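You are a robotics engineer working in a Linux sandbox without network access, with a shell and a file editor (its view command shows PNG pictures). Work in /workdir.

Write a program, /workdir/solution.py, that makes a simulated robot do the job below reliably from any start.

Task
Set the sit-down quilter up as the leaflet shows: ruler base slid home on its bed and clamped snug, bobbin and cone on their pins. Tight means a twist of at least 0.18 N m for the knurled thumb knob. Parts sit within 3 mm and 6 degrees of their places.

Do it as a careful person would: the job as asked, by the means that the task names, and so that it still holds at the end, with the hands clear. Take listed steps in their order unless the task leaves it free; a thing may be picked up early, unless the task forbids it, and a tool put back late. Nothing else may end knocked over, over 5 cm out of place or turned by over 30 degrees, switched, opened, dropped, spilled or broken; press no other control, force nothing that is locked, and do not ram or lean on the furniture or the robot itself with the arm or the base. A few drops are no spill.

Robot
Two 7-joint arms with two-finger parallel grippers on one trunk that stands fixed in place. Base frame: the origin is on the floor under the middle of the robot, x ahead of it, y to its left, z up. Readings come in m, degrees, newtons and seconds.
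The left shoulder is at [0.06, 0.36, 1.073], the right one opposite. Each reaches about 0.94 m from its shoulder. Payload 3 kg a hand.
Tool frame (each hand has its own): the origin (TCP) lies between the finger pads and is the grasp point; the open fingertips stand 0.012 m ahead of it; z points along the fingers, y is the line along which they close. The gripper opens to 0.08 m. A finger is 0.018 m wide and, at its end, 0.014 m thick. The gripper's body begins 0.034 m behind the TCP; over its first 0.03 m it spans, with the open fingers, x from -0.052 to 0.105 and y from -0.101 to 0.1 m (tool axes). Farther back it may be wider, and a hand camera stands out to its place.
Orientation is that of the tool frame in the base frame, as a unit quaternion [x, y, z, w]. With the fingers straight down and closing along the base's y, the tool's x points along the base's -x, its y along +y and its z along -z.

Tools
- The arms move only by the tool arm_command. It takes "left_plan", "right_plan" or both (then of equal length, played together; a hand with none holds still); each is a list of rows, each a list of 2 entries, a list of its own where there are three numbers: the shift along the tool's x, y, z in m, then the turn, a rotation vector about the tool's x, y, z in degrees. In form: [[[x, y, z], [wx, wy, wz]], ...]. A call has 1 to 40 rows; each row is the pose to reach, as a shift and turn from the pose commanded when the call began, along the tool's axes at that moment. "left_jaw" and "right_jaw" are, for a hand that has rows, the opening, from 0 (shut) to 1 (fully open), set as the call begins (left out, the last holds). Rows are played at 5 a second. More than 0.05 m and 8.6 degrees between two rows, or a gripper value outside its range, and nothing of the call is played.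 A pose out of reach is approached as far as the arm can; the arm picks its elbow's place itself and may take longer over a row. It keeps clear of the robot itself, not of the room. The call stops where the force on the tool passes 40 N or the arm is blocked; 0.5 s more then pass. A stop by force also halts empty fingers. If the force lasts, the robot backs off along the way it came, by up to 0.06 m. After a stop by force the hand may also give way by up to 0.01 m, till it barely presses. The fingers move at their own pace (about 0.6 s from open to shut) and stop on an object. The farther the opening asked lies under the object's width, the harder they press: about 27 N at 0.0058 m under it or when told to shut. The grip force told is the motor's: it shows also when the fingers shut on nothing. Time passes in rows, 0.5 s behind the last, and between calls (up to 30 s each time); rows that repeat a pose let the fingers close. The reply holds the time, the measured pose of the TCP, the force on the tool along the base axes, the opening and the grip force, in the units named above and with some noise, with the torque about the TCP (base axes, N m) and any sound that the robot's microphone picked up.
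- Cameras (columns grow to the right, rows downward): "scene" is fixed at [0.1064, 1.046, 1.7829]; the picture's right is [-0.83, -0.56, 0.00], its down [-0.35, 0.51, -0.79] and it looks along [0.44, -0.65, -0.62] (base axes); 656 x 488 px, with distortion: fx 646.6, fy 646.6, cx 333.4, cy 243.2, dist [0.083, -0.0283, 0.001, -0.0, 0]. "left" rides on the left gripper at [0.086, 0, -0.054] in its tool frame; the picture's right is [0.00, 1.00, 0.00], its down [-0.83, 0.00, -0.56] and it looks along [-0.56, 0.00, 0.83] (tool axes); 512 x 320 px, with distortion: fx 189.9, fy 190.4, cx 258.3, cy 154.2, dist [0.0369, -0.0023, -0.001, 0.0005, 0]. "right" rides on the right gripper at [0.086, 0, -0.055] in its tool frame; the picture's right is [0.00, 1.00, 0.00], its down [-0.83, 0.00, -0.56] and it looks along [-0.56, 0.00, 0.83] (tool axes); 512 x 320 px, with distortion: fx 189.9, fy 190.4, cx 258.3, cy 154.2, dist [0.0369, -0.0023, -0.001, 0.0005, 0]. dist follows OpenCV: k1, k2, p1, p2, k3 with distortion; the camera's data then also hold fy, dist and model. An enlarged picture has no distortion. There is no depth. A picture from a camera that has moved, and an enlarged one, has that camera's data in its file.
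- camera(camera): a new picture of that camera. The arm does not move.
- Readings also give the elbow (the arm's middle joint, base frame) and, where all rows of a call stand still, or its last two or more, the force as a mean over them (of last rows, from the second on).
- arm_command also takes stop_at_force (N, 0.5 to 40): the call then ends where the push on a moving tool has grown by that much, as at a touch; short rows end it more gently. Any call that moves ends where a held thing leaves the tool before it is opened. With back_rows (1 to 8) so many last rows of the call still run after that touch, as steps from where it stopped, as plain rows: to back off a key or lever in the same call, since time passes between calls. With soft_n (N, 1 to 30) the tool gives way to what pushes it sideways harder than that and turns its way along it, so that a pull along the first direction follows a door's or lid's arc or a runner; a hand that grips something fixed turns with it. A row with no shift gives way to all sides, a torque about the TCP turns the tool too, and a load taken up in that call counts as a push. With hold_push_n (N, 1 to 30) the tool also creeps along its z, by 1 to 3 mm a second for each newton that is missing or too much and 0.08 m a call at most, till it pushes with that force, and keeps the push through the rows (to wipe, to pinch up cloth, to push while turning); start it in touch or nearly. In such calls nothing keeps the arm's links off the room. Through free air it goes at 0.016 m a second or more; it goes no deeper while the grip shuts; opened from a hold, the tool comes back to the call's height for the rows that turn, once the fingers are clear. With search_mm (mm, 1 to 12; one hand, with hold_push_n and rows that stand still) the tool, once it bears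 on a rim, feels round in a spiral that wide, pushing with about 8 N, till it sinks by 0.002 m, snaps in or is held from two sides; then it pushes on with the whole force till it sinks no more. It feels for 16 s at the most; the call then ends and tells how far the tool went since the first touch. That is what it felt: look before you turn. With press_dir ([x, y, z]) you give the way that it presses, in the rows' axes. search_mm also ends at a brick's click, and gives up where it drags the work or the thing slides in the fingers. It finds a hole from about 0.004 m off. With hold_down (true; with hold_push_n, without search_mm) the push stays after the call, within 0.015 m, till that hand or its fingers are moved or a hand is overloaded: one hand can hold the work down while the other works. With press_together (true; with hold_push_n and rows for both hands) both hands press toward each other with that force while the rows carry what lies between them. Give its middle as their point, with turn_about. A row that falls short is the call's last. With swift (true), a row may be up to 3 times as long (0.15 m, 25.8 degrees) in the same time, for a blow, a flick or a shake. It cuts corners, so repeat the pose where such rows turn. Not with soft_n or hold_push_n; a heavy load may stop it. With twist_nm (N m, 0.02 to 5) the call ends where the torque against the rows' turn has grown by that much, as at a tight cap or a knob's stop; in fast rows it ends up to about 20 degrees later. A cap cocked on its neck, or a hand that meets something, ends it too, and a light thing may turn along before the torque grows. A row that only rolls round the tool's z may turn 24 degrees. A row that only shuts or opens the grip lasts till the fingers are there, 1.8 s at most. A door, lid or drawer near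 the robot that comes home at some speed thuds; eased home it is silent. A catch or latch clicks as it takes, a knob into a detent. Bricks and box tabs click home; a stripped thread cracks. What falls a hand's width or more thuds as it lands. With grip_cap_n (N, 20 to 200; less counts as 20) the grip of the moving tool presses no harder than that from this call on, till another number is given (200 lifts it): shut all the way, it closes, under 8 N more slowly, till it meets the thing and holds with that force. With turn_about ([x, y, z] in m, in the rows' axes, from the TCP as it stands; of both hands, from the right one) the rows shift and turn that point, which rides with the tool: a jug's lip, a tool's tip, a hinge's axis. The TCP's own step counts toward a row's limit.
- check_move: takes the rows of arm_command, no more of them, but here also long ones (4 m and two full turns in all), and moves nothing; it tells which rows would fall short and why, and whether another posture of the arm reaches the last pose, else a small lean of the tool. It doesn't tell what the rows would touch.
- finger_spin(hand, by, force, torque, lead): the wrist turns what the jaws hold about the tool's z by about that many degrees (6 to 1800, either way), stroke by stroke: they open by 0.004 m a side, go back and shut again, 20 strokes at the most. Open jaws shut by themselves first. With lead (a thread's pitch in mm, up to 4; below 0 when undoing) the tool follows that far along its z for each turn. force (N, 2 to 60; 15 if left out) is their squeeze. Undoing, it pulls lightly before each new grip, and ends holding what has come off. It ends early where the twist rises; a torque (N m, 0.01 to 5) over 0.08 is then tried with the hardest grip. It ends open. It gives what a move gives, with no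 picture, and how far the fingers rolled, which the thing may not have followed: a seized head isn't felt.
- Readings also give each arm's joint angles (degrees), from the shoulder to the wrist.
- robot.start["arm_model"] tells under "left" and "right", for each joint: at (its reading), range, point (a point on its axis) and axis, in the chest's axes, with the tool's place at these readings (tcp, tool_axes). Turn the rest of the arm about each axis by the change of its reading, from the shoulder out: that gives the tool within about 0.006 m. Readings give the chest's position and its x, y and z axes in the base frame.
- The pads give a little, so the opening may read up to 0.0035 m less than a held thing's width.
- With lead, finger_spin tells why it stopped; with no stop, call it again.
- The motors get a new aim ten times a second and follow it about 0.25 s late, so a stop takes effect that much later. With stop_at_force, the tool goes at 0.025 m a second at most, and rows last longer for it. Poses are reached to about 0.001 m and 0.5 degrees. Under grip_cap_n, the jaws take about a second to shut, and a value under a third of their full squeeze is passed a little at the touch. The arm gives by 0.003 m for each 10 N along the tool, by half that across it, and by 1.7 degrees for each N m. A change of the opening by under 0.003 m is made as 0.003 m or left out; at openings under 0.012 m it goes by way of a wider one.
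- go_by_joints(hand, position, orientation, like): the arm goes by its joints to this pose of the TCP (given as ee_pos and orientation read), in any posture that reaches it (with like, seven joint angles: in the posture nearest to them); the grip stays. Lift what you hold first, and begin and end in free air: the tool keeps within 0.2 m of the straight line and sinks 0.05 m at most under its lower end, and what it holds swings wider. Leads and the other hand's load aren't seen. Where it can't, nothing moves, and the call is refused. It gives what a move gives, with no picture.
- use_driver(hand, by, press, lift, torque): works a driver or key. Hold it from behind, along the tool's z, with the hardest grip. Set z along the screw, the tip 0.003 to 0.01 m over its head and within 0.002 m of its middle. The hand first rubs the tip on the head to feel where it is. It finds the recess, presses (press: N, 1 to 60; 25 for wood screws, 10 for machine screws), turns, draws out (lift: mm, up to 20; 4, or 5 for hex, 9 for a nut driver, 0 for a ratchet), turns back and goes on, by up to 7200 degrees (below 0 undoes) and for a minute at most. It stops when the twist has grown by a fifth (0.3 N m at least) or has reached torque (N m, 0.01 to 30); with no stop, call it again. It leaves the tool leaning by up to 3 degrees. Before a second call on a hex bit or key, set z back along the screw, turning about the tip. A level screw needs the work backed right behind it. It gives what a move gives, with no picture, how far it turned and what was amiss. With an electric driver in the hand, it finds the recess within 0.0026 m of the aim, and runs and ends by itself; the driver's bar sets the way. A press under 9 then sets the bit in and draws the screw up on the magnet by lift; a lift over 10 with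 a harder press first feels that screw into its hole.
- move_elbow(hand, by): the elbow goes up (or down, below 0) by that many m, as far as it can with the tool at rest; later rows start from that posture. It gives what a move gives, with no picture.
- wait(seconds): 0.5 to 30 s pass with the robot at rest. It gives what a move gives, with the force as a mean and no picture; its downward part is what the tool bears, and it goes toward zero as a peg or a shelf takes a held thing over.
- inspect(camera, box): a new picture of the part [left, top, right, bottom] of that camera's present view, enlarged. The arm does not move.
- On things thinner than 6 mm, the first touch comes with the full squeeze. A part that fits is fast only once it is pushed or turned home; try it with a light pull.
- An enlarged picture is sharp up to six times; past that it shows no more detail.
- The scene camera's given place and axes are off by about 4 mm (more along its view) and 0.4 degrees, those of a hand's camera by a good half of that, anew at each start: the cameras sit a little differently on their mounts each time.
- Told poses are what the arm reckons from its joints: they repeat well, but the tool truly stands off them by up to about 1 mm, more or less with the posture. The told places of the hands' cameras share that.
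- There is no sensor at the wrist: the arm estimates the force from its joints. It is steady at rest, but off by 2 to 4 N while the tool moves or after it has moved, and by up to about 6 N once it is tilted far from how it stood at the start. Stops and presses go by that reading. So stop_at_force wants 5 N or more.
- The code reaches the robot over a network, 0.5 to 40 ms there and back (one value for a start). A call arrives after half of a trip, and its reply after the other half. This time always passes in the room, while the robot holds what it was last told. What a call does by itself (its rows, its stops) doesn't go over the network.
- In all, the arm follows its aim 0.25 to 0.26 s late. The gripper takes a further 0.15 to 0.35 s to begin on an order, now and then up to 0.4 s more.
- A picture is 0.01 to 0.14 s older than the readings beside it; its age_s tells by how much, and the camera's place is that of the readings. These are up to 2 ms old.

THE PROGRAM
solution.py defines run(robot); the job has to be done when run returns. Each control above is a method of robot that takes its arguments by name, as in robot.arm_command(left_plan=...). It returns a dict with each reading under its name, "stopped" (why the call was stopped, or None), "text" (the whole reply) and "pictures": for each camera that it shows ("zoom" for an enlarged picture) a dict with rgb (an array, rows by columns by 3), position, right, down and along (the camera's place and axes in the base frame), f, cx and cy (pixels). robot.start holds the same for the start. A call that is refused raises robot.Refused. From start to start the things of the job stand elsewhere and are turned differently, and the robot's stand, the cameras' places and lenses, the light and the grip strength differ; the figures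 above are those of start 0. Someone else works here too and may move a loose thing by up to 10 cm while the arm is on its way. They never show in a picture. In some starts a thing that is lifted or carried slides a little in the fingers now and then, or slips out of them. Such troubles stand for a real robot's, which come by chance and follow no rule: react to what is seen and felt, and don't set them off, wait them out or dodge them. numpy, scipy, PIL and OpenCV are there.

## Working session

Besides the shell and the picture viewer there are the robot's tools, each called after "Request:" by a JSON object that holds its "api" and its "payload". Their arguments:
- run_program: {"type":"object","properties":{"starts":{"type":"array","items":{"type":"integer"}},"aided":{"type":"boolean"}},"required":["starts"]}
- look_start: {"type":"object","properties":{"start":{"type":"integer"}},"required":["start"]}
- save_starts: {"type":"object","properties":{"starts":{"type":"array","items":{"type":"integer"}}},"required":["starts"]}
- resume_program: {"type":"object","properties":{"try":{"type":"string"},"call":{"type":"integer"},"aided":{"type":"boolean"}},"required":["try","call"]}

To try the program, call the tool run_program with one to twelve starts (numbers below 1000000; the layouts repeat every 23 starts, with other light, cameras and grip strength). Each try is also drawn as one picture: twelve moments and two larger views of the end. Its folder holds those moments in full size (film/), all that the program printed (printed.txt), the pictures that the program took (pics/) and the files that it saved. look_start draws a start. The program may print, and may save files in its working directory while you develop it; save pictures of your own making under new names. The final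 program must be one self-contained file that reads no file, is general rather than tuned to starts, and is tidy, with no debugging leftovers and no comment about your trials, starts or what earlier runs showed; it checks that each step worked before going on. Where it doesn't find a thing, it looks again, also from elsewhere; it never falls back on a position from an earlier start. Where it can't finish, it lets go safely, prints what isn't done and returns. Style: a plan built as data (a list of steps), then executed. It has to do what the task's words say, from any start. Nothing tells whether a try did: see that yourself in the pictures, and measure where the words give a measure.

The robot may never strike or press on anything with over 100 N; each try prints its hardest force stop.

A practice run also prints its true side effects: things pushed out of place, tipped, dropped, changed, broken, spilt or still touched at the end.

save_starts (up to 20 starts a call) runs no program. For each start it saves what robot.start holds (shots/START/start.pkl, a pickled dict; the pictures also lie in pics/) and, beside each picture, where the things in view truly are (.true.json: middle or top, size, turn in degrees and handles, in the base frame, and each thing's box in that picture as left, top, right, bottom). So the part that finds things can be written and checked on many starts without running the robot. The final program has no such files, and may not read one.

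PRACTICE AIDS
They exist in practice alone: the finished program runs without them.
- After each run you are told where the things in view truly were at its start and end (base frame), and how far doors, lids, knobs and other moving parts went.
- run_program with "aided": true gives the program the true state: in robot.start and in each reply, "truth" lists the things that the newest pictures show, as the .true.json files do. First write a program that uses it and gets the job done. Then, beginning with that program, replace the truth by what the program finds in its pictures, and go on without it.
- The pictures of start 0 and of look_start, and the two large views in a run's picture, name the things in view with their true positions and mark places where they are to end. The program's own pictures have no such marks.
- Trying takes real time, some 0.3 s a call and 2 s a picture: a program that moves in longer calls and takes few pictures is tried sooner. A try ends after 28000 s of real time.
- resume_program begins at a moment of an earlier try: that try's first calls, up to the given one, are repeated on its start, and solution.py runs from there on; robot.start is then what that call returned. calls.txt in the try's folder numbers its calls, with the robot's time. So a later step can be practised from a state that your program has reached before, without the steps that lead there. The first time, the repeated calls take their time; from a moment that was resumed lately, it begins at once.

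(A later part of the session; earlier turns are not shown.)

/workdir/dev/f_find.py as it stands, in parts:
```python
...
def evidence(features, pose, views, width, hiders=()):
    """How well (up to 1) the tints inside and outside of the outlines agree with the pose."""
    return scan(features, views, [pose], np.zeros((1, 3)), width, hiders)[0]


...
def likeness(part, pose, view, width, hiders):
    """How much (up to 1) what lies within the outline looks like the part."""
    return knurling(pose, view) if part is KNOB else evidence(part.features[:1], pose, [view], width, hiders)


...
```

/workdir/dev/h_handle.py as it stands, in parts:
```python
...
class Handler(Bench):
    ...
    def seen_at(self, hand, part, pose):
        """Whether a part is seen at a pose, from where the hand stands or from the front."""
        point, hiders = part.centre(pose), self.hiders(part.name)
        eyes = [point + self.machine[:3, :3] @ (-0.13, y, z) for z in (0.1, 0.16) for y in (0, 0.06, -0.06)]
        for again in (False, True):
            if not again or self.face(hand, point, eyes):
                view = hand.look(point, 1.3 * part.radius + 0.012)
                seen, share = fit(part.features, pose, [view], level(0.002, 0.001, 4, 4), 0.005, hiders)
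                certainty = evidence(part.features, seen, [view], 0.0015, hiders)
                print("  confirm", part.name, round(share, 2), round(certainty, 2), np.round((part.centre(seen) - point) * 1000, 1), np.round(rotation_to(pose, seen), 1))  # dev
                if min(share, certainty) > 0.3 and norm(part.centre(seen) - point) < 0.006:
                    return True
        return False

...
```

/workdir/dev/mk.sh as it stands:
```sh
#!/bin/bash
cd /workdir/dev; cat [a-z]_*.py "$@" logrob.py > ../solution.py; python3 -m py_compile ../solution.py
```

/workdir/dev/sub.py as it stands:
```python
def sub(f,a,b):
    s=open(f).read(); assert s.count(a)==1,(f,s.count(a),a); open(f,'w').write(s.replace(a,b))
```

```bash
cd /workdir/dev && cat > /tmp/e.py <<'E'
from sub import sub
sub('h_handle.py','''                certainty = evidence(part.features, seen, [view], 0.0015, hiders)
                print("  confirm"''','''                certainty = likeness(part, seen, view, 0.0015, hiders)
                print("  confirm"''')
sub('h_handle.py','if min(share, certainty) > 0.3 and norm','if share * certainty > 0.28 and norm')
E
PYTHONPATH=. python3 /tmp/e.py; cat z7.py; cat e_move.py | sed -n 1,449p
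```

```text
# forced drops (practice only)
_call=Hand.call; _grasp=Handler.grasp; DROPS=collections.Counter(); _rng=[]
def _g(s,hand,part,grip):
    ok=_grasp(s,hand,part,grip); hand.drop_at=None
    if not _rng: _rng.append(np.random.default_rng(int(abs(hand.robot.start['left_ee_pos'][0])*1e4)+SEED))
    if ok and _rng[0].random()<PDROP and DROPS[part.name]<1+(part is BASE) and sum(DROPS.values())<5: hand.drop_at=hand.readings['t']+_rng[0].uniform(1,14)
    return ok
def _c(s,control,**k):
    r=_call(s,control,**k)
    if getattr(s,'drop_at',None) and s.holding and control in('go_by_joints','arm_command') and r['t']>s.drop_at and not r['stopped']:
        s.drop_at=None; DROPS[s.part.name]+=1; rows=[[[0,0,0],[0,0,0]]]*5
        print('FORCED DROP',s.part.name,np.round(s.part.centre(s.load),3),'over',round(underside(s.part,s.load)-TABLE,3))
        _call(s,'arm_command',**{s.side+'_plan':rows,s.side+'_jaw':min(1,(s.width+0.012)/0.08)})
        r=dict(_call(s,'arm_command',**{s.side+'_plan':rows*2,s.side+'_jaw':0.0}),stopped='forced drop')
    return r
Hand.call=_c; Handler.grasp=_g
SEED,PDROP=1,0.5
BUDGET=2000


# ---------------------------------------------------------------- moving

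NOMINAL_MOUNT = aimed((0.0856, 0, -0.0547), vec(-0.5624, 0, 0.8269), Y)
PADS = Lines([line for s in (-1, 1) for line in (
    [(0.0087, s * 0.04932, -0.0041), (0.0087, s * 0.04932, 0.0059), (0, s, 0)],
    [(0.006, s * 0.04782, -0.0059), (-0.008, s * 0.04782, -0.0059), (0, s, 0)],
    [(0.0077, s * 0.041, 0.0103), (0.0077, s * 0.0475, 0.0103), (0, 0, 1)],
    [(-0.0089, s * 0.042, -0.0052), (-0.0089, s * 0.0475, -0.0052), (0, 0, -1)])], dark)
CAMERA = Block((0.02, -0.022, -0.1), (0.112, 0.022, -0.04))
WIDE_OPEN = 0.08
TURNINGS = (0, 1), (0, 0), (1, 1)  # a carried thing turns all along its way, at the start or at the end


class Trouble(Exception):
    """A step did not work out."""


class Room:
    """The blocks that the arms must keep clear of, by the name of their thing."""

    def __init__(self):
        self.things = {"stand": [Block((-0.3, -0.6, 0), (0.21, 0.6, TABLE))]
                       + [post(0.09, TABLE, 0.9, shift(0.05, y)) for y in (-0.36, 0.36)],
                       "table": [Block((0.45, -2, TABLE - 0.04), (1.3, 2, TABLE))]}
        self.table_front, self.detours = None, []

    def blocks(self, skip=(), above=0.0):
        return [block for name, blocks in self.things.items() if name not in skip
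                for block in blocks if block.top > above]

    def clearance(self, centres, radii, skip=(), above=0.0):
        """The least distance of balls (..., k, 3) from the things."""
        least, blocks, columns = np.ones(centres.shape[:-1]), self.blocks(skip, above), centres.reshape(-1, 3).T.copy()
        low, high = np.reshape([block.bounds for block in blocks], (-1, 2, 3)).transpose(1, 0, 2)
        gaps = norm(np.maximum(np.maximum(low - columns.max(1), columns.min(1) - high), 0), axis=1)
        for block in itertools.compress(blocks, gaps < np.max(radii) + 0.05):
            least = np.minimum(least, block.distance(centres))
        return (least - radii).min(-1)

    def hand_room(self, poses, opening, skip=(), floor=0.0, near=()):
        """A hand's clearance; its fingers may come close to a floor of the given height and to the things named near."""
        balls = hand_balls(opening)
        body, fingers = balls[balls[:, 2] < -0.03], balls[balls[:, 2] >= -0.03]
        least = np.minimum(self.clearance(placed(poses, body), body[:, 3], skip),
                           self.clearance(placed(poses, fingers), fingers[:, 3], skip + near, floor + 0.001))
        corners = np.array([(x, y, 0.012) for x in (-0.009, 0.009) for y in (-opening / 2 - 0.014, opening / 2 + 0.014)])
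        return np.where(placed(poses, corners)[..., 2].min(-1) > floor, least, -1)

    def ways(self, a, b, opening, load, skip):
        """A few clear ways for a hand with a load, as (cost, poses). Low and short ones come first."""
        def room(poses):
            return np.minimum(self.hand_room(poses, opening, skip), self.clearance(placed(poses, load), 0, skip))

        def clear(poses):
            return np.all(room(poses) >= needed(np.array(poses)[:, :3, 3]))

        needed, count = allowance([a[:3, 3], b[:3, 3]], room([a, b]), 0.1, 0.013), 0
        starts = [a] + [a @ shift(z=-back) for back in (0.04, 0.08) if a[2, 2] > -0.9]
        queue, shapes = [], {}
        for back, start in enumerate(starts):
            tracks = [np.array([start[:3, 3], *detour, b[:3, 3]]) * (1, 1, 0)
                      for detour in [[]] + self.detours + [detour[::-1] for detour in self.detours]]
            lengths = [norm(np.diff(track, axis=0), axis=1).sum() for track in tracks]
            for (track, length), turning, long_way in itertools.product(zip(tracks, lengths), TURNINGS, (False, True)):
                if length < lengths[0] + 0.45:
                    cost = 0.7 * length + 0.1 * (turning != (0, 1)) + 0.3 * long_way + 0.25 * back
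                    queue.append((cost, 0.0, len(queue), start, (track, turning, long_way)))
        heapq.heapify(queue)
        while queue and count < 5:
            cost, rise, number, start, style = heapq.heappop(queue)
            if not rise:
                shapes[number] = np.array(swept(start, b, *style))
            across = shift(z=min(start[2, 3], b[2, 3]) + rise) @ shapes[number]
            more = 0.015 + 0.2 * rise
            if clear(across[::3]):
                way = [a, start][start is a:] + [*between(start, across[0], 0.06, 90)[:-1], *across,
                                                 *between(across[-1], b, 0.06, 90)]
                if clear(along(way)):
                    yield cost, way
                    count, more = count + 1, more + 0.05
            if rise + more < 0.35:
                heapq.heappush(queue, (cost + 4 * more, rise + more, number, start, style))

    def supports(self, spot, skip, within):
        """The heights of the low, flat tops under a spot or within a distance of it."""
        return sorted({round(block.top, 4) for block in self.blocks(skip, TABLE - 0.001)
                       if block.top < TABLE + 0.02 and block.distance(vec(*spot[:2], block.top - 0.003)) < within})


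def allowance(ends, rooms, growth, ample):
    """The clearance that is asked for on a way: ample, but near its ends little more than there is at them."""
    return lambda places: np.minimum(ample, (0.85 * rooms - 0.002 + growth * norm(places[:, None] - ends, axis=-1)).min(1))


def along(path):
    """The poses of a path, and two more between each pair of them."""
    return [path[0]] + [moved(a @ turn(rotation_to(a, b), k), k * (b[:3, 3] - a[:3, 3]))
                        for a, b in zip(path, path[1:]) for k in (1 / 3, 2 / 3, 1)]


def placed(poses, balls):
    """The centres (..., k, 3) of balls that ride on each of the poses."""
    poses = np.asarray(poses)
    return balls[:, :3] @ np.swapaxes(poses[..., :3, :3], -1, -2) + poses[..., None, :3, 3]


class Hand:
    """One arm with its gripper and camera."""

    def __init__(self, robot, side, room, readings):
        self.robot, self.side, self.room, self.readings = robot, side, room, readings
        self.kin = Kinematics(robot.start, side)
        self.lens = robot.start["pictures"][side]
        self.mount = NOMINAL_MOUNT
        self.bias = (camera_pose(self.lens) @ inv(NOMINAL_MOUNT))[:3, 3] - self.pose[:3, 3]
        self.aim = self.pose
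        self.part, self.seat, self.width, self.trail = None, None, None, []
        self.other = None
        self.random = np.random.default_rng(0)

    # Readings

    def read(self, name):
        return np.array(self.readings[f"{self.side}_{name}"], float)

    @property
    def pose(self):
        return frame(Rotation.from_quat(self.read("orientation")).as_matrix(), self.read("ee_pos"))

    @property
    def joints(self):
        return self.read("joint angles")

    @property
    def gap(self):
        return float(self.read("finger_gap"))

    @property
    def load(self):
        """The pose of the part that the hand holds."""
        return self.pose @ self.seat

    @property
    def holding(self):
        return self.part is not None and self.gap > self.width - 0.004

    def call(self, control, **arguments):
        try:
            reply = getattr(self.robot, control)(**arguments)
        except self.robot.Refused as refusal:
            raise Trouble(f"{control} was refused: {refusal}") from refusal
        self.readings.update(reply)
        return reply

    # Looking

    def look(self, point, radius):
        """An enlarged view of the surroundings of a point."""
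        local = apply(inv(self.pose @ self.mount), point)
        middle = self.lens["f"] * local[:2] / max(local[2], 0.02) + (self.lens["cx"], self.lens["cy"])
        size = vec(*self.lens["rgb"].shape[1::-1])
        half = np.clip(self.lens["f"] * radius / max(local[2], 0.02) / size[1], 1 / 12, 0.499) * size
        middle = np.clip(middle, half, size - 1 - half)
        return self.picture(np.r_[middle - half, middle + half])

    def picture(self, box):
        picture = self.call("inspect", camera=self.side, box=[int(round(edge)) for edge in box])["pictures"]["zoom"]
        tool = moved(camera_pose(picture) @ inv(NOMINAL_MOUNT), -self.bias)
        view = View(picture, tool @ self.mount, [block.at(tool) for block in self.finger_blocks()])
        view.tool = tool
        return view

    def panorama(self):
        """The camera's whole view, and the two halves of what lies ahead of the fingers."""
        wide, high = self.lens["rgb"].shape[1::-1]
        return [self.picture(vec(*box) * (wide, high, wide, high))
                for box in ((0, 0, 0.998, 0.997), (0.06, 0.06, 0.56, 0.56), (0.45, 0.06, 0.95, 0.56))]

    def finger_blocks(self):
        y = self.gap / 2
        return [Block((-0.05, -0.102, -0.1), (0.021, 0.102, -0.033))] + [
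            Block((-wide, s * (y + inner), back), (wide, s * (y + outer), front))
            for s in (-1, 1) for wide, inner, outer, back, front in
            ((0.0098, -0.001, 0.0155, -0.008, 0.0115), (0.0112, 0.005, 0.027, -0.035, -0.006))]

    def calibrate(self):
        """Finds how the camera sits on its mount, from the open fingers' pads."""
        views = [self.look(apply(self.pose, (0, s * 0.046, 0.001)), 0.018) for s in (-1, 1)]
        tool = views[0].tool
        _, seen = scan([PADS], views, [tool], grid(*[(-0.0078, 0.0078, 0.0006)] * 3), 0.0005)
        about_camera = Lines([[*apply(inv(NOMINAL_MOUNT), line[:2]), line[2] @ NOMINAL_MOUNT[:3, :3]]
                              for line in PADS.lines], dark)
        for view in views:
            view.hiders = []
        seen, share = fit([about_camera], seen @ NOMINAL_MOUNT, views, level(0.002, 0.002, 0.1, 0.1), 0.0008)
        if share > 0.6:
            self.mount = NOMINAL_MOUNT @ inv(seen) @ tool @ NOMINAL_MOUNT
        return share > 0.6

    # Straight moves

    def send(self, poses, opening=None, **options):
        """Plays poses as rows; tells why the call was stopped, if it was."""
        options[f"{self.side}_plan"] = [[apply(inv(self.aim), pose[:3, 3]).tolist(), rotation_to(self.aim, pose).tolist()]
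                                        for pose in poses]
        if opening is not None:
            options[f"{self.side}_jaw"] = float(np.clip(opening / WIDE_OPEN, 0, 1))
        stopped = self.call("arm_command", **options)["stopped"]
        distance, degrees = apart(self.pose, poses[-1])
        followed = not stopped and distance < 0.004 and degrees < 2 and not {"hold_push_n", "soft_n"} & set(options)
        self.aim = poses[-1] if followed else self.pose
        return stopped

    def slide(self, *goals, step=0.03, degrees=7.0, rest=2, opening=None, **options):
        """Goes straight through the goals; tells why it stopped short, if it did."""
        poses = [pose for a, b in zip((self.aim,) + goals, goals) for pose in between(a, b, step, degrees)]
        poses += poses[-1:] * rest
        for first in range(0, len(poses), 40):
            stopped = self.send(poses[first:first + 40], opening if first == 0 else None, **options)
            if stopped:
                return stopped
        return None

    def go(self, *goals, **options):
        """Goes straight through free air to the last goal."""
        stopped = self.slide(*goals, **options)
        if stopped or apart(self.pose, goals[-1])[0] > 0.006:
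            raise Trouble(f"the {self.side} hand did not get through ({stopped or 'out of reach'})")

    def settle(self, goal):
        """Takes out what is left between the tool and the goal."""
        for _ in range(3):
            miss = goal[:3, 3] - self.pose[:3, 3]
            if norm(miss) < 0.0006:
                break
            self.send([moved(self.aim, 0.6 * miss)] * 3)
        self.aim = goal

    def fingers(self, opening):
        self.send([self.aim] * 6, opening)

    # Planning

    def body(self, joints):
        """Balls of the arm and a few round the hand, as centres and radii."""
        tool = self.kin.tool(joints)
        rough = np.array([(0, -0.06, -0.06, 0.06), (0, 0.06, -0.06, 0.06), (0.07, 0, -0.06, 0.04), (0, 0, -0.13, 0.06)])
        return np.concatenate([self.kin.balls(joints), placed(tool, rough)], 1), np.r_[ARM_BALLS[:, 4], rough[:, 3]]

    def arm_room(self, joints, with_other=True):
        """The clearance of the links from the room, of the hand from its shoulder, and between the arms."""
        centres, radii = self.body(joints)
        least = self.room.clearance(centres[:, 3:len(ARM_BALLS)], radii[3:len(ARM_BALLS)])
        own = norm(centres[:, 9:, None] - np.concatenate(
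            [centres[:, :2], np.tile(self.kin.shoulder[:3, 3], (len(centres), 1, 1))], 1)[:, None], axis=-1)
        least = np.minimum(least, (own - radii[9:, None] - 0.09).min((1, 2)))
        if with_other:
            others, other_radii = self.other.body(self.other.joints)
            gaps = norm(centres[:, :, None] - others[0], axis=-1) - radii[:, None] - other_radii
            least = np.minimum(least, gaps.min((1, 2)) - 0.03)
        return least

    def rate(self, starts, path, with_other=False):
        """How well (1 is ample, 0 is not at all) the path can be followed from each starting posture."""
        poses = [path[0]] + [pose for a, b in zip(path, path[1:]) for pose in between(a, b, 0.03, 8)]
        passed = self.kin.follow(starts, poses)
        flat = passed.reshape(-1, 7)
        good = np.minimum(self.kin.margin(flat) / 15, self.arm_room(flat, with_other) / 0.03)
        good = good.reshape(passed.shape[:2]).min(1)
        jump = np.abs(np.diff(passed, axis=1, prepend=passed[:, :1])).max((1, 2))
        missed = norm(self.kin.tool(passed[:, -1])[:, :3, 3] - path[-1][:3, 3], axis=1) > 0.002
        return np.where(missed, -1, np.minimum(np.minimum(good, 2 - jump / 15), 1))

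    def posture_for(self, path, with_other=False):
        """The best starting posture for a path, as (rating, joints)."""
        starts = self.kin.solutions(path[0], 4.0)
        if len(starts):
            starts = starts[self.arm_room(starts, with_other) > 0]
        if not len(starts):
            return -1.0, None
        rating = self.rate(starts, path, with_other)
        best = np.argmax(rating - norm(starts - self.joints, axis=1) / 1200)
        return rating[best], starts[best]

    def best_pose(self, options):
        """Of some (pose, cost), the one that leaves most room to hand and arm, or None."""
        rooms = self.room.hand_room([pose for pose, _ in options], WIDE_OPEN)
        costs = [cost + apart(self.pose, pose)[1] / 1500 for pose, cost in options]
        bounds = np.minimum(rooms / 0.04, 1) - costs - (rooms < 0.012)
        best = 0.2, None
        for index in np.argsort(-bounds)[:24]:
            if bounds[index] > best[0] + 0.05:
                value = min(bounds[index], self.posture_for([options[index][0]], True)[0] - costs[index])
                best = max(best, (value, options[index][0]), key=by_score)
        return best[1]

    def free(self, a, b, needed):
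        """Whether the straight way in joint space keeps the needed clearance."""
        joints = np.linspace(a, b, int(np.abs(b - a).max() / 3) + 2)
        return all(np.all(self.transit_room(some) >= needed(some)) for some in (joints[[len(joints) // 2]], joints[::5], joints))

    def transit_room(self, joints):
        tool = self.kin.tool(joints)
        least = np.minimum(self.arm_room(joints), self.room.hand_room(tool, self.gap))
        if self.part:
            load = placed(tool @ self.seat, self.part.corners)
            least = np.minimum(least, self.room.clearance(load, 0))
            x, _, z = load.mean(-2).T
            least = np.min([least, x - self.room.table_front + 0.04, TABLE + 0.5 - z], 0)
        return least

    def raised(self, joints, needed):
        """Postures (with how far they lead) that draw the tool back and up, clear of everything."""
        pose, found = self.kin.tool(joints)[0], [(0.0, joints)]
        for back, up in itertools.product((0 * X, -0.07 * pose[:3, 2], -0.06 * X, -0.14 * X), (0.02, 0.08, 0.15, 0.25, 0.35)):
            lifted = self.kin.follow(joints, between(pose, moved(pose, back + up * Z), 0.05, 8))[0, -1]
            if self.kin.margin(lifted)[0] > 3 and self.free(joints, lifted, needed):
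                found.append((norm(back) + up, lifted))
        return found

    def route(self, goal):
        """Postures that lead clear of everything to the goal posture: directly, or up, across and down."""
        start = self.joints
        for growth, ample in ((0.0004, 0.03), (0.0001, 0.015)):
            needed = allowance([start, goal], self.transit_room(np.array([start, goal])), growth, ample)
            if self.free(start, goal, needed):
                return [start, goal]
            exits = [self.raised(end, needed) for end in (start, goal)]
            for (_, a), (_, b) in sorted(itertools.product(*exits), key=lambda pair: pair[0][0] ** 2 + pair[1][0] ** 2)[:150]:
                if self.free(a, b, needed):
                    return [start, a, b, goal]
            way = self.roundabout([[[end, joints] for _, joints in found] for end, found in zip((start, goal), exits)], needed)
            if way:
                return way
        raise Trouble(f"the {self.side} arm finds no clear way")

    def roundabout(self, trees, needed):
        """A clear way between the roots of two trees of postures, grown at random toward each other, or None."""
        start, goal = (tree[0][0] for tree in trees)
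        for turn_number in range(1000):
            spread = 25 + turn_number / 4
            target = np.clip(start + self.random.random() * (goal - start) + spread * self.random.normal(size=7),
                             self.kin.low + 8, self.kin.high - 8)
            grown, facing = trees[turn_number % 2], trees[1 - turn_number % 2]
            branch = min(grown, key=lambda way: norm(way[-1] - target))
            target = branch[-1] + (target - branch[-1]) * min(1, 45 / norm(target - branch[-1]))
            if not self.free(branch[-1], target, needed):
                continue
            grown.append(branch + [target])
            meeting = min(facing, key=lambda way: norm(way[-1] - target))
            if self.free(target, meeting[-1], needed):
                way = (grown[-1] + meeting[::-1])[::1 if turn_number % 2 == 0 else -1]
                short = [way.pop(0)]
                while way:
                    last = next((i for i in range(len(way) - 1, 0, -1) if self.free(short[-1], way[i], needed)), 0)
                    short.append(way[last])
                    way = way[last + 1:]
                return short
        return None

    def hop(self, joints):
        pose = self.kin.tool(joints)[0]
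        self.trail += [self.joints, joints]
        stopped = self.call("go_by_joints", hand=self.side, position=pose[:3, 3].tolist(),
                            orientation=Rotation.from_matrix(pose[:3, :3]).as_quat().tolist(),
                            like=joints.tolist())["stopped"]
        self.aim = pose if not stopped and apart(self.pose, pose)[0] < 0.004 else self.pose
        if stopped:
            raise Trouble(f"the {self.side} arm was stopped on its way ({stopped})")

    def swing(self, goal):
        """Goes by the joints to a posture, in hops that are short enough to keep to the checked way."""
        way = self.route(goal)
        for a, b in zip(way, way[1:]):
            for joints in np.linspace(a, b, int(np.ceil(np.abs(b - a).max() / 40)) + 1)[1:]:
                self.hop(joints)

    def postures_along(self, way, then, before=None):
        """Postures that keep the tool on a way and can then follow a path, or None.

        They begin at the present posture or, to plan ahead, at any from which the path before can be followed.
        """
        def toll(good, weight):
            return weight * (1 - good) ** 2 + 1000 * (good < 0.12)

        ways, costs = self.joints[None, None], np.zeros(1)
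        if before:
            starts = self.kin.solutions(before[0], 4.0)
            if not len(starts):
                return None
            ways = np.stack([starts, self.kin.follow(starts, along(before))[:, -1]], 1)
            costs = toll(self.rate(starts, before), 40)
        for pose in way:
            joints = self.kin.solutions(pose, 2.5)
            if not len(joints) or costs.min() > 1000:
                return None
            good = np.minimum(np.minimum(self.kin.margin(joints) / 15, self.arm_room(joints, not before) / 0.03), 1)
            steps = norm(joints[:, None] - ways[:, -1], axis=-1)
            totals = costs + (steps / 30) ** 3 + 1000 * (steps > 75)
            ways = np.concatenate([ways[totals.argmin(1)], joints[:, None]], 1)
            costs = totals.min(1) + toll(good, 10)
        costs += toll(self.rate(ways[:, -1], then), 40)
        return ways[costs.argmin()] if costs.min() < 1000 else None

    def hop_along(self, postures):
        """Goes through the postures; a hop that would sag is split in two."""
        for joints in postures:
            middle = (self.joints + joints) / 2
            a, sagging, b = self.kin.tool([self.joints, middle, joints])
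            straight = frame(sagging[:3, :3], (a[:3, 3] + b[:3, 3]) / 2)
            if straight[2, 3] - sagging[2, 3] > 0.005:
                self.hop(self.kin.follow(middle, [straight])[0, -1])
            if np.abs(joints - self.joints).max() > 1:
                self.hop(joints)

    def carry(self, path):
        """Brings what the hand holds to the start of a path, low over the table if the arm can."""
        for _, way in self.room.ways(self.aim, path[0], self.gap, apply(self.seat, self.part.corners), ()):
            postures = self.postures_along(way[1:], path)
            if postures is not None:
                self.hop_along(postures)
                return self.go(path[0])
        return self.travel(path)

    def just_ahead(self, path, rating, least=0.0):
        """Whether a short, straight move leads to the path, in a posture that follows it well enough."""
        distance, degrees = apart(self.pose, path[0])
        if distance > 0.2 or degrees > 30:
            return False
        passed = self.kin.follow(self.joints, between(self.pose, path[0], 0.02, 6))[0]
        room = self.transit_room(np.vstack([self.joints, passed]))
        return (room.min() >= min(0.03, 0.85 * min(room[0], max(room[-1], least)) - 0.002)
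                and self.rate(self.joints, [self.pose] + path, True)[0] >= rating)

    def travel(self, path, opening=None, posture=None):
        """Brings the tool to the start of a path, in the given posture or in one that can follow all of it."""
        if opening is not None and opening < self.gap - 0.005:
            self.fingers(opening)
        if posture is None:
            rating, posture = self.posture_for(path, True)
            if rating <= 0:
                raise Trouble(f"the {self.side} arm cannot reach")
            if self.just_ahead(path, min(0.7, rating - 0.1)):
                posture = None
        if posture is not None:
            self.swing(posture)
        self.go(path[0], opening=opening)
```

```bash
cd /workdir/dev && sed -i 's/^SEED,PDROP=.*/SEED,PDROP=2,0.4/; s/^BUDGET=2000/BUDGET=1500/' z7.py && ./mk.sh x0.py z7.py && cp [a-k]_*.py bak7/
```

```text
(no output)
```

Request:
{"api": "run_program", "payload": {"starts": [25,27,29,34,37,40,42,43], "aided": true}}

```text
start 25: the program ran to its end; ended at 572 s after 540 calls; force stops 0; side effects: rb knob on the floor; picture: runs/063_start25/film.png
truly, at the start (base frame, m): slotted ruler base middle [0.698, 0.376, 0.783], turned 108.0 degrees; clamp jaw middle [0.616, 0.066, 0.761], turned -92.0 degrees; thrust washer middle [0.613, -0.001, 0.758], turned -92.0 degrees; brass bobbin middle [0.722, 0.202, 0.745], turned 143.0 degrees; quilting thread cone middle [0.809, -0.448, 0.79], turned 24.0 degrees; knurled thumb knob middle [0.611, -0.052, 0.772], turned -92.0 degrees; small ribbed board middle [0.614, 0.011, 0.75], turned -92.0 degrees
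truly, at the end (base frame, m): slotted ruler base middle [0.698, 0.376, 0.783], turned 108.0 degrees; clamp jaw middle [0.616, 0.066, 0.761], turned -92.0 degrees; thrust washer middle [0.613, -0.001, 0.758], turned -92.0 degrees; brass bobbin middle [0.722, 0.202, 0.745], turned 143.0 degrees; quilting thread cone middle [0.809, -0.448, 0.79], turned 24.0 degrees; knurled thumb knob middle [0.985, -0.324, 0.014], turned -163.0 degrees; black plug middle [0.608, -0.558, 0.747], turned 90.0 degrees; black plug middle [0.608, -0.642, 0.747], turned 90.0 degrees
cpu 243 Stopped: the knob is not to be seen. Not done: clear the way; put the ruler base on the bed; slide the ruler base home; put the clamp jaw on its rods; put the washer on the stud; put the knob on the s

start 27: the program ran to its end; ended at 668 s after 480 calls; force stops 0; side effects: none; picture: runs/063_start27/film.png
truly, at the start (base frame, m): slotted ruler base middle [0.697, 0.375, 0.783], turned 75.0 degrees; clamp jaw middle [0.685, 0.118, 0.761], turned -96.0 degrees; thrust washer middle [0.678, 0.051, 0.758], turned -96.0 degrees; brass bobbin middle [0.734, 0.205, 0.745], turned -132.0 degrees; quilting thread cone middle [0.584, -0.389, 0.79], turned 124.0 degrees; knurled thumb knob middle [0.673, -0.001, 0.772], turned -96.0 degrees
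truly, at the end (base frame, m): slotted ruler base middle [0.793, 0.049, 0.842], turned -90.0 degrees; clamp jaw middle [0.676, -0.037, 0.752], turned 154.0 degrees; thrust washer middle [0.678, 0.053, 0.758], turned -96.0 degrees; brass bobbin middle [0.562, 0.008, 0.745], turned -128.0 degrees; quilting thread cone middle [0.584, -0.389, 0.79], turned 124.0 degrees; knurled thumb knob middle [0.563, 0.109, 0.754], turned -56.0 degrees; black plug middle [0.608, -0.558, 0.747], turned 90.0 degrees; black plug middle [0.608, -0.642, 0.747], turned 90.0 degrees
cpu 121 Stopped: no hand can bring the clamp jaw to its place. Not done: put the clamp jaw on its rods; put the washer on the stud; put the knob on the stud; tighten the knob; set the clamp jaw straight; see

start 29: the program ran to its end; ended at 491 s after 307 calls; force stops 0; side effects: none; picture: runs/063_start29/film.png
truly, at the start (base frame, m): slotted ruler base middle [0.746, 0.361, 0.783], turned 68.0 degrees; clamp jaw middle [0.654, 0.119, 0.761], turned -91.0 degrees; thrust washer middle [0.653, 0.052, 0.758], turned -91.0 degrees; brass bobbin middle [0.704, -0.074, 0.745], turned -74.0 degrees; quilting thread cone middle [0.792, -0.384, 0.79], turned 44.0 degrees; knurled thumb knob middle [0.652, 0.0, 0.772], turned -91.0 degrees
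truly, at the end (base frame, m): slotted ruler base middle [0.725, 0.493, 0.792], turned 157.0 degrees; clamp jaw middle [0.68, -0.382, 0.745], turned -130.0 degrees; thrust washer middle [0.653, 0.052, 0.758], turned -91.0 degrees; brass bobbin middle [0.582, -0.401, 0.745], turned -65.0 degrees; quilting thread cone middle [0.792, -0.384, 0.79], turned 44.0 degrees; knurled thumb knob middle [0.573, 0.016, 0.754], turned -21.0 degrees; black plug middle [0.608, -0.558, 0.747], turned 90.0 degrees; black plug middle [0.608, -0.642, 0.747], turned 90.0 degrees
cpu 92 Stopped: the ruler base's edge could not be gripped. Not done: put the ruler base on the bed; slide the ruler base home; put the clamp jaw on its rods; put the washer on the stud; put the knob on the

start 34: the program ran to its end; ended at 1718 s after 1203 calls; force stops 0; side effects: none; picture: runs/063_start34/film.png
truly, at the start (base frame, m): slotted ruler base middle [0.767, 0.369, 0.783], turned 110.0 degrees; clamp jaw middle [0.662, 0.089, 0.761], turned -88.0 degrees; thrust washer middle [0.665, 0.022, 0.758], turned -88.0 degrees; brass bobbin middle [0.879, 0.148, 0.745], turned -59.0 degrees; quilting thread cone middle [0.74, -0.37, 0.79], turned -1.0 degrees; knurled thumb knob middle [0.667, -0.03, 0.772], turned -88.0 degrees; small ribbed board middle [0.664, 0.034, 0.75], turned -88.0 degrees
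truly, at the end (base frame, m): slotted ruler base middle [0.792, 0.05, 0.842], turned -90.0 degrees; clamp jaw middle [0.734, 0.02, 0.836], turned -90.0 degrees; thrust washer middle [0.727, 0.019, 0.811], turned 91.0 degrees; brass bobbin middle [0.625, -0.16, 0.779], turned 72.0 degrees; quilting thread cone middle [0.802, -0.438, 0.76], turned -174.0 degrees; knurled thumb knob middle [0.7, 0.02, 0.812], turned -90.0 degrees; black plug middle [0.608, -0.558, 0.747], turned 90.0 degrees; black plug middle [0.608, -0.642, 0.747], turned 90.0 degrees
cpu 332 Stopped: the cone is not to be seen. Not done: put the cone on its pin; take the hands clear.

start 37: the program ran to its end; ended at 415 s after 270 calls; force stops 0; side effects: none; picture: runs/063_start37/film.png
truly, at the start (base frame, m): slotted ruler base middle [0.703, 0.547, 0.783], turned 107.0 degrees; clamp jaw middle [0.645, 0.338, 0.761], turned -86.0 degrees; thrust washer middle [0.65, 0.271, 0.758], turned -86.0 degrees; brass bobbin middle [0.656, 0.127, 0.745], turned 20.0 degrees; quilting thread cone middle [0.817, -0.161, 0.79], turned -175.0 degrees; knurled thumb knob middle [0.654, 0.219, 0.772], turned -86.0 degrees
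truly, at the end (base frame, m): slotted ruler base middle [0.546, 0.58, 0.783], turned 145.0 degrees; clamp jaw middle [0.58, -0.202, 0.745], turned -90.0 degrees; thrust washer middle [0.65, 0.271, 0.758], turned -86.0 degrees; brass bobbin middle [0.66, -0.163, 0.745], turned 20.0 degrees; quilting thread cone middle [0.817, -0.161, 0.79], turned -175.0 degrees; knurled thumb knob middle [0.561, 0.15, 0.754], turned -56.0 degrees; yellow plug middle [0.606, -0.508, 0.747], turned 90.0 degrees; black plug middle [0.608, -0.442, 0.747], turned 90.0 degrees
cpu 68 Stopped: the ruler base's edge could not be gripped. Not done: put the ruler base on the bed; slide the ruler base home; put the clamp jaw on its rods; put the washer on the stud; put the knob on the

start 40: the program ran to its end; ended at 762 s after 561 calls; force stops 0; side effects: none; picture: runs/063_start40/film.png
truly, at the start (base frame, m): slotted ruler base middle [0.751, 0.271, 0.783], turned 91.0 degrees; clamp jaw middle [0.605, 0.046, 0.761], turned -87.0 degrees; thrust washer middle [0.608, -0.02, 0.758], turned -87.0 degrees; brass bobbin middle [0.691, -0.051, 0.745], turned 32.0 degrees; quilting thread cone middle [0.829, -0.489, 0.79], turned 141.0 degrees; knurled thumb knob middle [0.611, -0.072, 0.772], turned -87.0 degrees
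truly, at the end (base frame, m): slotted ruler base middle [0.751, 0.271, 0.783], turned 91.0 degrees; clamp jaw middle [0.606, 0.047, 0.761], turned -50.0 degrees; thrust washer middle [0.608, -0.02, 0.758], turned -87.0 degrees; brass bobbin middle [0.601, -0.147, 0.745], turned 32.0 degrees; quilting thread cone middle [0.829, -0.489, 0.79], turned 141.0 degrees; knurled thumb knob middle [0.609, -0.067, 0.772], turned -61.0 degrees; black plug middle [0.608, -0.658, 0.747], turned 90.0 degrees
cpu 299 Stopped: the knob cannot be moved out of the way. Not done: clear the way; put the ruler base on the bed; slide the ruler base home; put the clamp jaw on its rods; put the washer on the stud; put the

start 42: the program ran to its end; ended at 814 s after 547 calls; force stops 0; side effects: none; picture: runs/063_start42/film.png
truly, at the start (base frame, m): slotted ruler base middle [0.81, 0.427, 0.783], turned 107.0 degrees; clamp jaw middle [0.671, 0.212, 0.761], turned -85.0 degrees; thrust washer middle [0.678, 0.146, 0.758], turned -85.0 degrees; brass bobbin middle [0.65, -0.3, 0.745], turned 107.0 degrees; quilting thread cone middle [0.843, -0.32, 0.79], turned -107.0 degrees; knurled thumb knob middle [0.683, 0.094, 0.772], turned -85.0 degrees
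truly, at the end (base frame, m): slotted ruler base middle [0.843, 0.099, 0.842], turned -90.0 degrees; clamp jaw middle [0.784, 0.071, 0.836], turned -90.0 degrees; thrust washer middle [0.667, -0.033, 0.75], turned 93.0 degrees; brass bobbin middle [0.65, -0.3, 0.745], turned 107.0 degrees; quilting thread cone middle [0.843, -0.32, 0.79], turned -107.0 degrees; knurled thumb knob middle [0.613, -0.002, 0.754], turned -91.0 degrees; black plug middle [0.658, -0.508, 0.747], turned 90.0 degrees; black plug middle [0.658, -0.592, 0.747], turned 90.0 degrees
cpu 151 Stopped: no hand can bring the washer to its place. Not done: put the washer on the stud; put the knob on the stud; tighten the knob; set the clamp jaw straight; see that the ruler base is still home;

start 43: the program ran to its end; ended at 1368 s after 733 calls; force stops 0; side effects: none; picture: runs/063_start43/film.png
truly, at the start (base frame, m): slotted ruler base middle [0.818, 0.339, 0.783], turned 96.0 degrees; clamp jaw middle [0.69, 0.139, 0.761], turned -84.0 degrees; thrust washer middle [0.698, 0.072, 0.758], turned -84.0 degrees; brass bobbin middle [0.714, -0.057, 0.745], turned -159.0 degrees; quilting thread cone middle [0.772, -0.38, 0.79], turned -165.0 degrees; knurled thumb knob middle [0.703, 0.021, 0.772], turned -84.0 degrees
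truly, at the end (base frame, m): slotted ruler base middle [0.892, 0.048, 0.842], turned -90.0 degrees; clamp jaw middle [0.834, 0.02, 0.836], turned -90.0 degrees; thrust washer middle [0.826, 0.018, 0.811], turned 90.0 degrees; brass bobbin middle [0.725, -0.16, 0.779], turned -158.0 degrees; quilting thread cone middle [0.729, -0.244, 0.812], turned -158.0 degrees; knurled thumb knob middle [0.799, 0.018, 0.812], turned 90.0 degrees
cpu 55 The quilter is set up.
```

```bash
cd /workdir/dev && for s in 25 27 29 34 37 40 42 43; do echo == $s; grep -E "FORCED|TROUBLE|^drag|examined" ../runs/063_start$s/trace.txt | cut -c1-130 | uniq | head -14; done
```

```text
== 25
FORCED DROP knob [ 0.58  -0.198  0.81 ] over 0.045
TROUBLE the right arm was stopped on its way (forced drop)
  examined knob 0.08 [ 0.725 -0.269  0.754] 0 0.0
  examined knob 0.08 [ 0.765 -0.267  0.776] 0 0.0217
  examined knob 0.31 [0.831 0.011 0.772] 0 0.0177
TROUBLE the knob is not to be seen
  examined knob 0.07 [ 0.731 -0.271  0.731] 0 -0.0228
  examined knob 0.28 [ 0.824 -0.086  0.772] 0 0.0177
TROUBLE the knob is not to be seen
  examined knob 0.1 [ 0.725 -0.268  0.739] 0 -0.0152
  examined knob 0.38 [0.83  0.011 0.772] 0 0.0177
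TROUBLE the knob is not to be seen
  examined knob 0.05 [ 0.756 -0.27   0.777] 0 0.0226
  examined knob 0.36 [0.829 0.012 0.772] 0 0.0177
== 27
FORCED DROP ruler base [0.693 0.369 0.881] over 0.058
TROUBLE the left arm was stopped on its way (forced drop)
TROUBLE the ruler base is not home
FORCED DROP clamp jaw [ 0.613 -0.101  0.864] over 0.087
TROUBLE the right arm was stopped on its way (forced drop)
  examined clamp jaw 0.8 [ 0.677 -0.036  0.752] 9 0.0
  examined clamp jaw 0.81 [ 0.677 -0.036  0.752] 9 0.0
TROUBLE no hand can bring the clamp jaw to its place
  examined clamp jaw 0.82 [ 0.677 -0.037  0.752] 9 0.0
TROUBLE no hand can bring the clamp jaw to its place
  examined clamp jaw 0.83 [ 0.677 -0.037  0.752] 9 0.0
TROUBLE no hand can bring the clamp jaw to its place
  examined clamp jaw 0.84 [ 0.677 -0.036  0.752] 9 0.0
TROUBLE no hand can bring the clamp jaw to its place
== 29
FORCED DROP ruler base [0.63  0.39  0.842] over 0.042
TROUBLE the left arm was stopped on its way (forced drop)
FORCED DROP ruler base [0.572 0.391 0.81 ] over 0.045
TROUBLE the left arm was stopped on its way (forced drop)
TROUBLE the left arm was stopped on its way (stopped (left hand): the held thing left the tool; the commanded pose is now the meas
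TROUBLE the ruler base's edge could not be gripped
== 34
FORCED DROP bobbin [0.822 0.165 0.794] over 0.048
TROUBLE the left arm was stopped on its way (forced drop)
TROUBLE the left arm was stopped on its way (stopped (left hand): the held thing left the tool; the commanded pose is now the meas
FORCED DROP clamp jaw [0.561 0.11  0.775] over 0.03
TROUBLE the left arm was stopped on its way (forced drop)
  examined clamp jaw 0.97 [0.562 0.081 0.745] 0 0.0
FORCED DROP washer [0.594 0.004 0.857] over 0.108
TROUBLE the left arm was stopped on its way (forced drop)
drag washer [('right', 0.08, 0.43)] [-0.01  0.04  0.  ] 0.002
  examined washer 0.94 [0.615 0.035 0.747] 24 0.0
  examined washer 0.97 [0.616 0.034 0.747] 24 0.0
TROUBLE the right arm was stopped on its way (stopped (right hand): the held thing left the tool; the commanded pose is now the me
TROUBLE the cone is not to be seen
== 37
FORCED DROP ruler base [0.659 0.585 0.86 ] over 0.048
TROUBLE the left arm was stopped on its way (forced drop)
FORCED DROP ruler base [0.541 0.586 0.761] over 0.014
TROUBLE the left arm was stopped on its way (forced drop)
TROUBLE the ruler base's edge could not be gripped
== 40
TROUBLE the right arm was stopped on its way (stopped (right hand): the held thing left the tool; the commanded pose is now the me
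  examined knob 0.55 [ 0.608 -0.068  0.749] 0 -0.0193
  examined knob 0.32 [ 0.609 -0.068  0.763] 0 -0.0051
  examined knob 0.35 [ 0.609 -0.068  0.763] 10 -0.0057
  examined knob 0.57 [ 0.608 -0.068  0.749] 0 -0.0192
  examined knob 0.39 [ 0.609 -0.068  0.759] 1 -0.0097
  examined knob 0.57 [ 0.609 -0.068  0.749] 0 -0.0193
TROUBLE the knob cannot be moved out of the way
  examined knob 0.53 [ 0.609 -0.068  0.749] 0 -0.0193
  examined knob 0.39 [ 0.61  -0.068  0.763] 9 -0.0062
  examined knob 0.34 [ 0.61  -0.068  0.762] 11 -0.0068
  examined knob 0.54 [ 0.609 -0.068  0.749] 0 -0.0194
TROUBLE the knob cannot be moved out of the way
  examined knob 0.5 [ 0.609 -0.068  0.748] 0 -0.0196
== 42
  examined knob 0.8 [ 0.597 -0.011  0.754] 0 0.0
FORCED DROP clamp jaw [0.669 0.213 0.777] over 0.031
TROUBLE the left arm was stopped on its way (forced drop)
FORCED DROP ruler base [0.619 0.443 0.808] over 0.042
TROUBLE the left arm was stopped on its way (forced drop)
FORCED DROP ruler base [0.705 0.438 0.86 ] over 0.047
TROUBLE the left arm was stopped on its way (forced drop)
TROUBLE the left arm was stopped on its way (stopped (left hand): the held thing left the tool; the commanded pose is now the meas
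FORCED DROP washer [0.661 0.075 0.858] over 0.107
TROUBLE the left arm was stopped on its way (forced drop)
  examined washer 0.89 [ 0.666 -0.032  0.751] 2 0.0
TROUBLE no hand can bring the washer to its place
  examined washer 0.89 [ 0.666 -0.032  0.751] 2 0.0
TROUBLE no hand can bring the washer to its place
== 43
FORCED DROP ruler base [0.671 0.391 0.81 ] over 0.044
TROUBLE the left arm was stopped on its way (forced drop)
FORCED DROP ruler base [0.783 0.379 0.881] over 0.058
TROUBLE the left arm was stopped on its way (forced drop)
FORCED DROP clamp jaw [0.692 0.137 0.828] over 0.056
TROUBLE the left arm was stopped on its way (forced drop)
FORCED DROP bobbin [ 0.726 -0.162  0.779] over 0.034
FORCED DROP cone [ 0.73  -0.245  0.874] over 0.086
```

```bash
cd /workdir/dev && cat i_base.py
```

```text
# ---------------------------------------------------------------- the ruler base

ROD_GRIPS = [Grip(aimed((0.005, -0.0476, STUD[2]), Z, side * X) @ turn(Y, side * tilt), 0.027, tilt / 30)
             for side in (-1, 1) for tilt in (0, 12, 24)]
EDGE_GRIP = Grip(shift(-0.059, -0.028, PLATE / 2) @ turn(Z, 10) @ aimed((0, 0, 0), X, -Y), PLATE)
# Where the gripped edge passes while the base is turned over: x, y, z, yaw and pitch (180 is upside down).
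FLIP = [(-0.12, 0.24, 0.205, 240, 118), (-0.12, 0.24, 0.205, 90, 118), (-0.12, 0.24, 0.205, 70, 90),
        (-0.11, 0.23, 0.195, 55, 45), (-0.09, 0.18, 0.146, 30, 0)]
# How far off the bed's end the base is: before it goes on, where the hand lets go of it, and at home.
OFF_BED, HALF_ON, HOME = 0.155, 0.01, -0.0346


class BaseFitter(Handler):
    """Turns the ruler base over and slides it on to the bed."""

    def on_bed(self, y, x=0.0, z=0.0):
        return self.machine @ shift(x, y, BED_TOP + z)

    def edge_path(self, base):
        at = base @ EDGE_GRIP.pose
        return [at @ shift(z=-0.05), at, moved(at, 0.05 * Z)]

    def flip_postures(self, base):
        """Postures that lift the base and turn it right side up; it hangs so that its weight cannot twist it."""
        path, local = self.edge_path(base), self.on_machine(base)
        start, end = (self.on_bed(y, 0, 0.003) @ EDGE_GRIP.pose for y in (OFF_BED, HALF_ON))
        pitch = np.degrees(np.arccos(local[2, 2]))
        ahead = [station for station in FLIP if station[4] < pitch] + [(*self.on_machine(start)[:3, 3], 0, 0)]
        yaw = ahead[0][3] + wrap(yaw_of(local @ turn(Z, 90)) - 90 - ahead[0][3])
        stations = np.array([(*self.on_machine(path[-1])[:3, 3], yaw, pitch), *ahead])
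        way = [self.machine @ on_plane(*station[:4]) @ turn(Y, station[4]) @ frame(EDGE_GRIP.pose[:3, :3])
               for a, b in zip(stations, stations[1:])
               for station in np.linspace(a, b, int(norm((b - a) / (0.06, 0.06, 0.06, 22, 22))) + 2)[1:]]
        return self.left.postures_along(way, [start, end], path)

    def bring_to_edge(self):
        """Lays the upturned base over the table's edge, where its plate can be gripped."""
        places = [self.machine @ on_plane(self.table_front - 0.021, y, PLATE, yaw) @ turn(X, 180)
                  @ shift(*-EDGE_GRIP.pose[:2, 3]) for y in (0.22, 0.25, 0.28) for yaw in (55, 50, 60, 45, 70)]
        if any(np.less(apart(place, self.poses[BASE]), (0.008, 6)).all() for place in places):
            return
        for place in places:
            room = self.room.clearance(apply(place, BASE.corners), 0, (BASE.name, "table"))
            if room > 0.01 and self.flip_postures(place) is not None:
                if self.relocate(BASE, ROD_GRIPS, [Goal(place)], [self.left]):
                    return
        raise Trouble("the ruler base cannot be brought to the table's edge")

    def turn_over(self):
        """Takes the base by its edge and brings it, right side up, before the bed's free end."""
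        hand, path = self.left, self.edge_path(self.poses[BASE])
        postures = self.flip_postures(self.poses[BASE])
        if postures is None:
            raise Trouble("the left arm cannot turn the ruler base over")
        hand.travel(path, EDGE_GRIP.opening, postures[0])
        if not self.grasp(hand, BASE, EDGE_GRIP):
            hand.go(path[0])
            self.forget(BASE)
            raise Trouble("the ruler base's edge could not be gripped")
        hand.go(path[2], step=0.008)
        hand.hop_along(postures[2:])
        self.check_hold(hand)

    def sight_plate(self, base, freedom):
        """Looks down on the bed and gives the base's pose. While the bed is bare, renews the machine's pose too."""
        hand, middle = self.right, apply(self.machine, (0, 0, BED_TOP))
        eyes = apply(self.machine, [(-0.13, -0.06, 0.4), (-0.17, -0.1, 0.4), (-0.2, -0.14, 0.38), (-0.2, -0.06, 0.3)])
        if not self.face(hand, middle, eyes):
            raise Trouble("the right hand cannot look at the bed")
        views = [hand.look(apply(base, BASE.middle), 0.14), hand.look(middle, 0.07)]
        hiders = [block.at(self.left.pose) for block in self.left.finger_blocks() + [CAMERA]] + self.hiders(BASE.name)
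        bare = self.left.holding
        machine, share = fit([NEEDLE_PLATE if bare else NEEDLE_TOP], self.machine, views, level(0.004), 0.006)
        seen, base_share = fit([PLATE_TOP], base, views, freedom, 0.008, hiders, shift(*apply(base, EDGE_GRIP.pose[:3, 3])))
        print("  needle", round(share, 2), self.on_machine(machine)[:3, 3] * 1000)  # dev
        print("  plate", round(base_share, 2), apply(inv(base), seen[:3, 3]) * 1000, rotation_to(base, seen), (inv(machine) @ seen)[:3, 3] * 1000)  # dev
        if min(share, base_share) < 0.4:
            raise Trouble("the ruler base is not seen at the bed")
        if bare:
            self.place_machine(machine)
        return self.machine @ inv(machine) @ seen

    def slide_on(self):
        """Slides the held base along the bed until it rests there."""
        hand = self.left
        for x, z in ((0.0005, 0.0012), (0.0015, 0.002), (0.0015, 0), (-0.0005, 0.003)):
            seen = self.sight_plate(hand.load, level(0.006, 0.0005, 4, 0.3))
            if not np.less(apart(seen, hand.load), (0.0015, 0.8)).all():
                hand.seat = inv(hand.pose) @ seen
            fingertip = apply(inv(hand.seat), 0.012 * Z)
            end = HALF_ON if fingertip[0] < -BED_HALF - 0.0035 else 0.012 - fingertip[1]
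            print("  fingertip", fingertip, end)  # dev
            start, *way = (pose @ inv(hand.seat) for pose in (
                self.on_bed(OFF_BED, x, z + 0.002), self.on_bed(0.128, x, z + 0.002), self.on_bed(0.118, x, z),
                self.on_bed(end, x, z), self.on_bed(end)))
            hand.go(start, step=0.01)
            hand.settle(start)
            if not hand.slide(*way, step=0.005, stop_at_force=12) or self.on_machine(hand.load)[1, 3] < HALF_ON + 0.035:
                return self.let_go_of_plate()
            hand.go(moved(hand.aim, (start[1, 3] - hand.aim[1, 3]) * Y), start, step=0.008)
        raise Trouble("the ruler base does not go on to the bed")

    def let_go_of_plate(self):
        hand, pose = self.left, self.left.load
        hand.fingers(0.024)
        hand.part = None
        self.note(BASE, pose)
        hand.go(moved(hand.aim, self.machine[:3, :3] @ (-0.05, 0.005, 0)), step=0.012)

    def put_base_on(self):
        self.locate(BASE)
        if self.poses[BASE][2, 2] < 0:
            self.bring_to_edge()
        self.turn_over()
        self.slide_on()
        self.stand_by(self.right)

    def push_home(self):
        """Pushes the base along the bed by its shut end until its slot meets the needle plate."""
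        def pusher(y, z=0.0):
            return self.on_bed(y + SHUT_END + 0.009, 0, z) @ turn(Y, -tilt) @ aimed((0, 0, 0.005), -Z, Y)

        hand, begin = self.left, self.on_machine(self.poses[BASE])[1, 3] + 0.015
        for tilt in (0, 20, 35, 50):
            path = [pusher(begin, 0.04), pusher(begin), pusher(HOME), pusher(HOME + 0.01), pusher(HOME + 0.01, 0.05)]
            if hand.posture_for(path)[0] > 0.5:
                break
        self.stand_by(self.right)
        hand.travel(path, 0)
        hand.go(path[1])
        hand.slide(pusher(HOME + 0.004), step=0.005, stop_at_force=12)
        hand.slide(pusher(HOME - 0.004), step=0.001, stop_at_force=7)
        reached = max(self.on_machine(hand.pose)[1, 3] - SHUT_END - 0.009, HOME)
        hand.go(pusher(reached + 0.01), pusher(reached + 0.01, 0.05))
        self.note(BASE, self.on_bed(reached))
        if not self.is_home():
            raise Trouble("the ruler base is not home")

    def is_home(self):
        self.stand_by(self.left)
        self.note(BASE, self.sight_plate(self.poses[BASE], level(0.004, 0, 1)))
        x, y, _ = apply(inv(self.on_bed(HOME)), self.poses[BASE][:3, 3])
        return abs(x) < 0.0025 and y < 0.0015

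    def keep_home(self):
        """Pushes the base home again if the work on its clamp has shifted it."""
        if not self.is_home():
            self.push_home()
```

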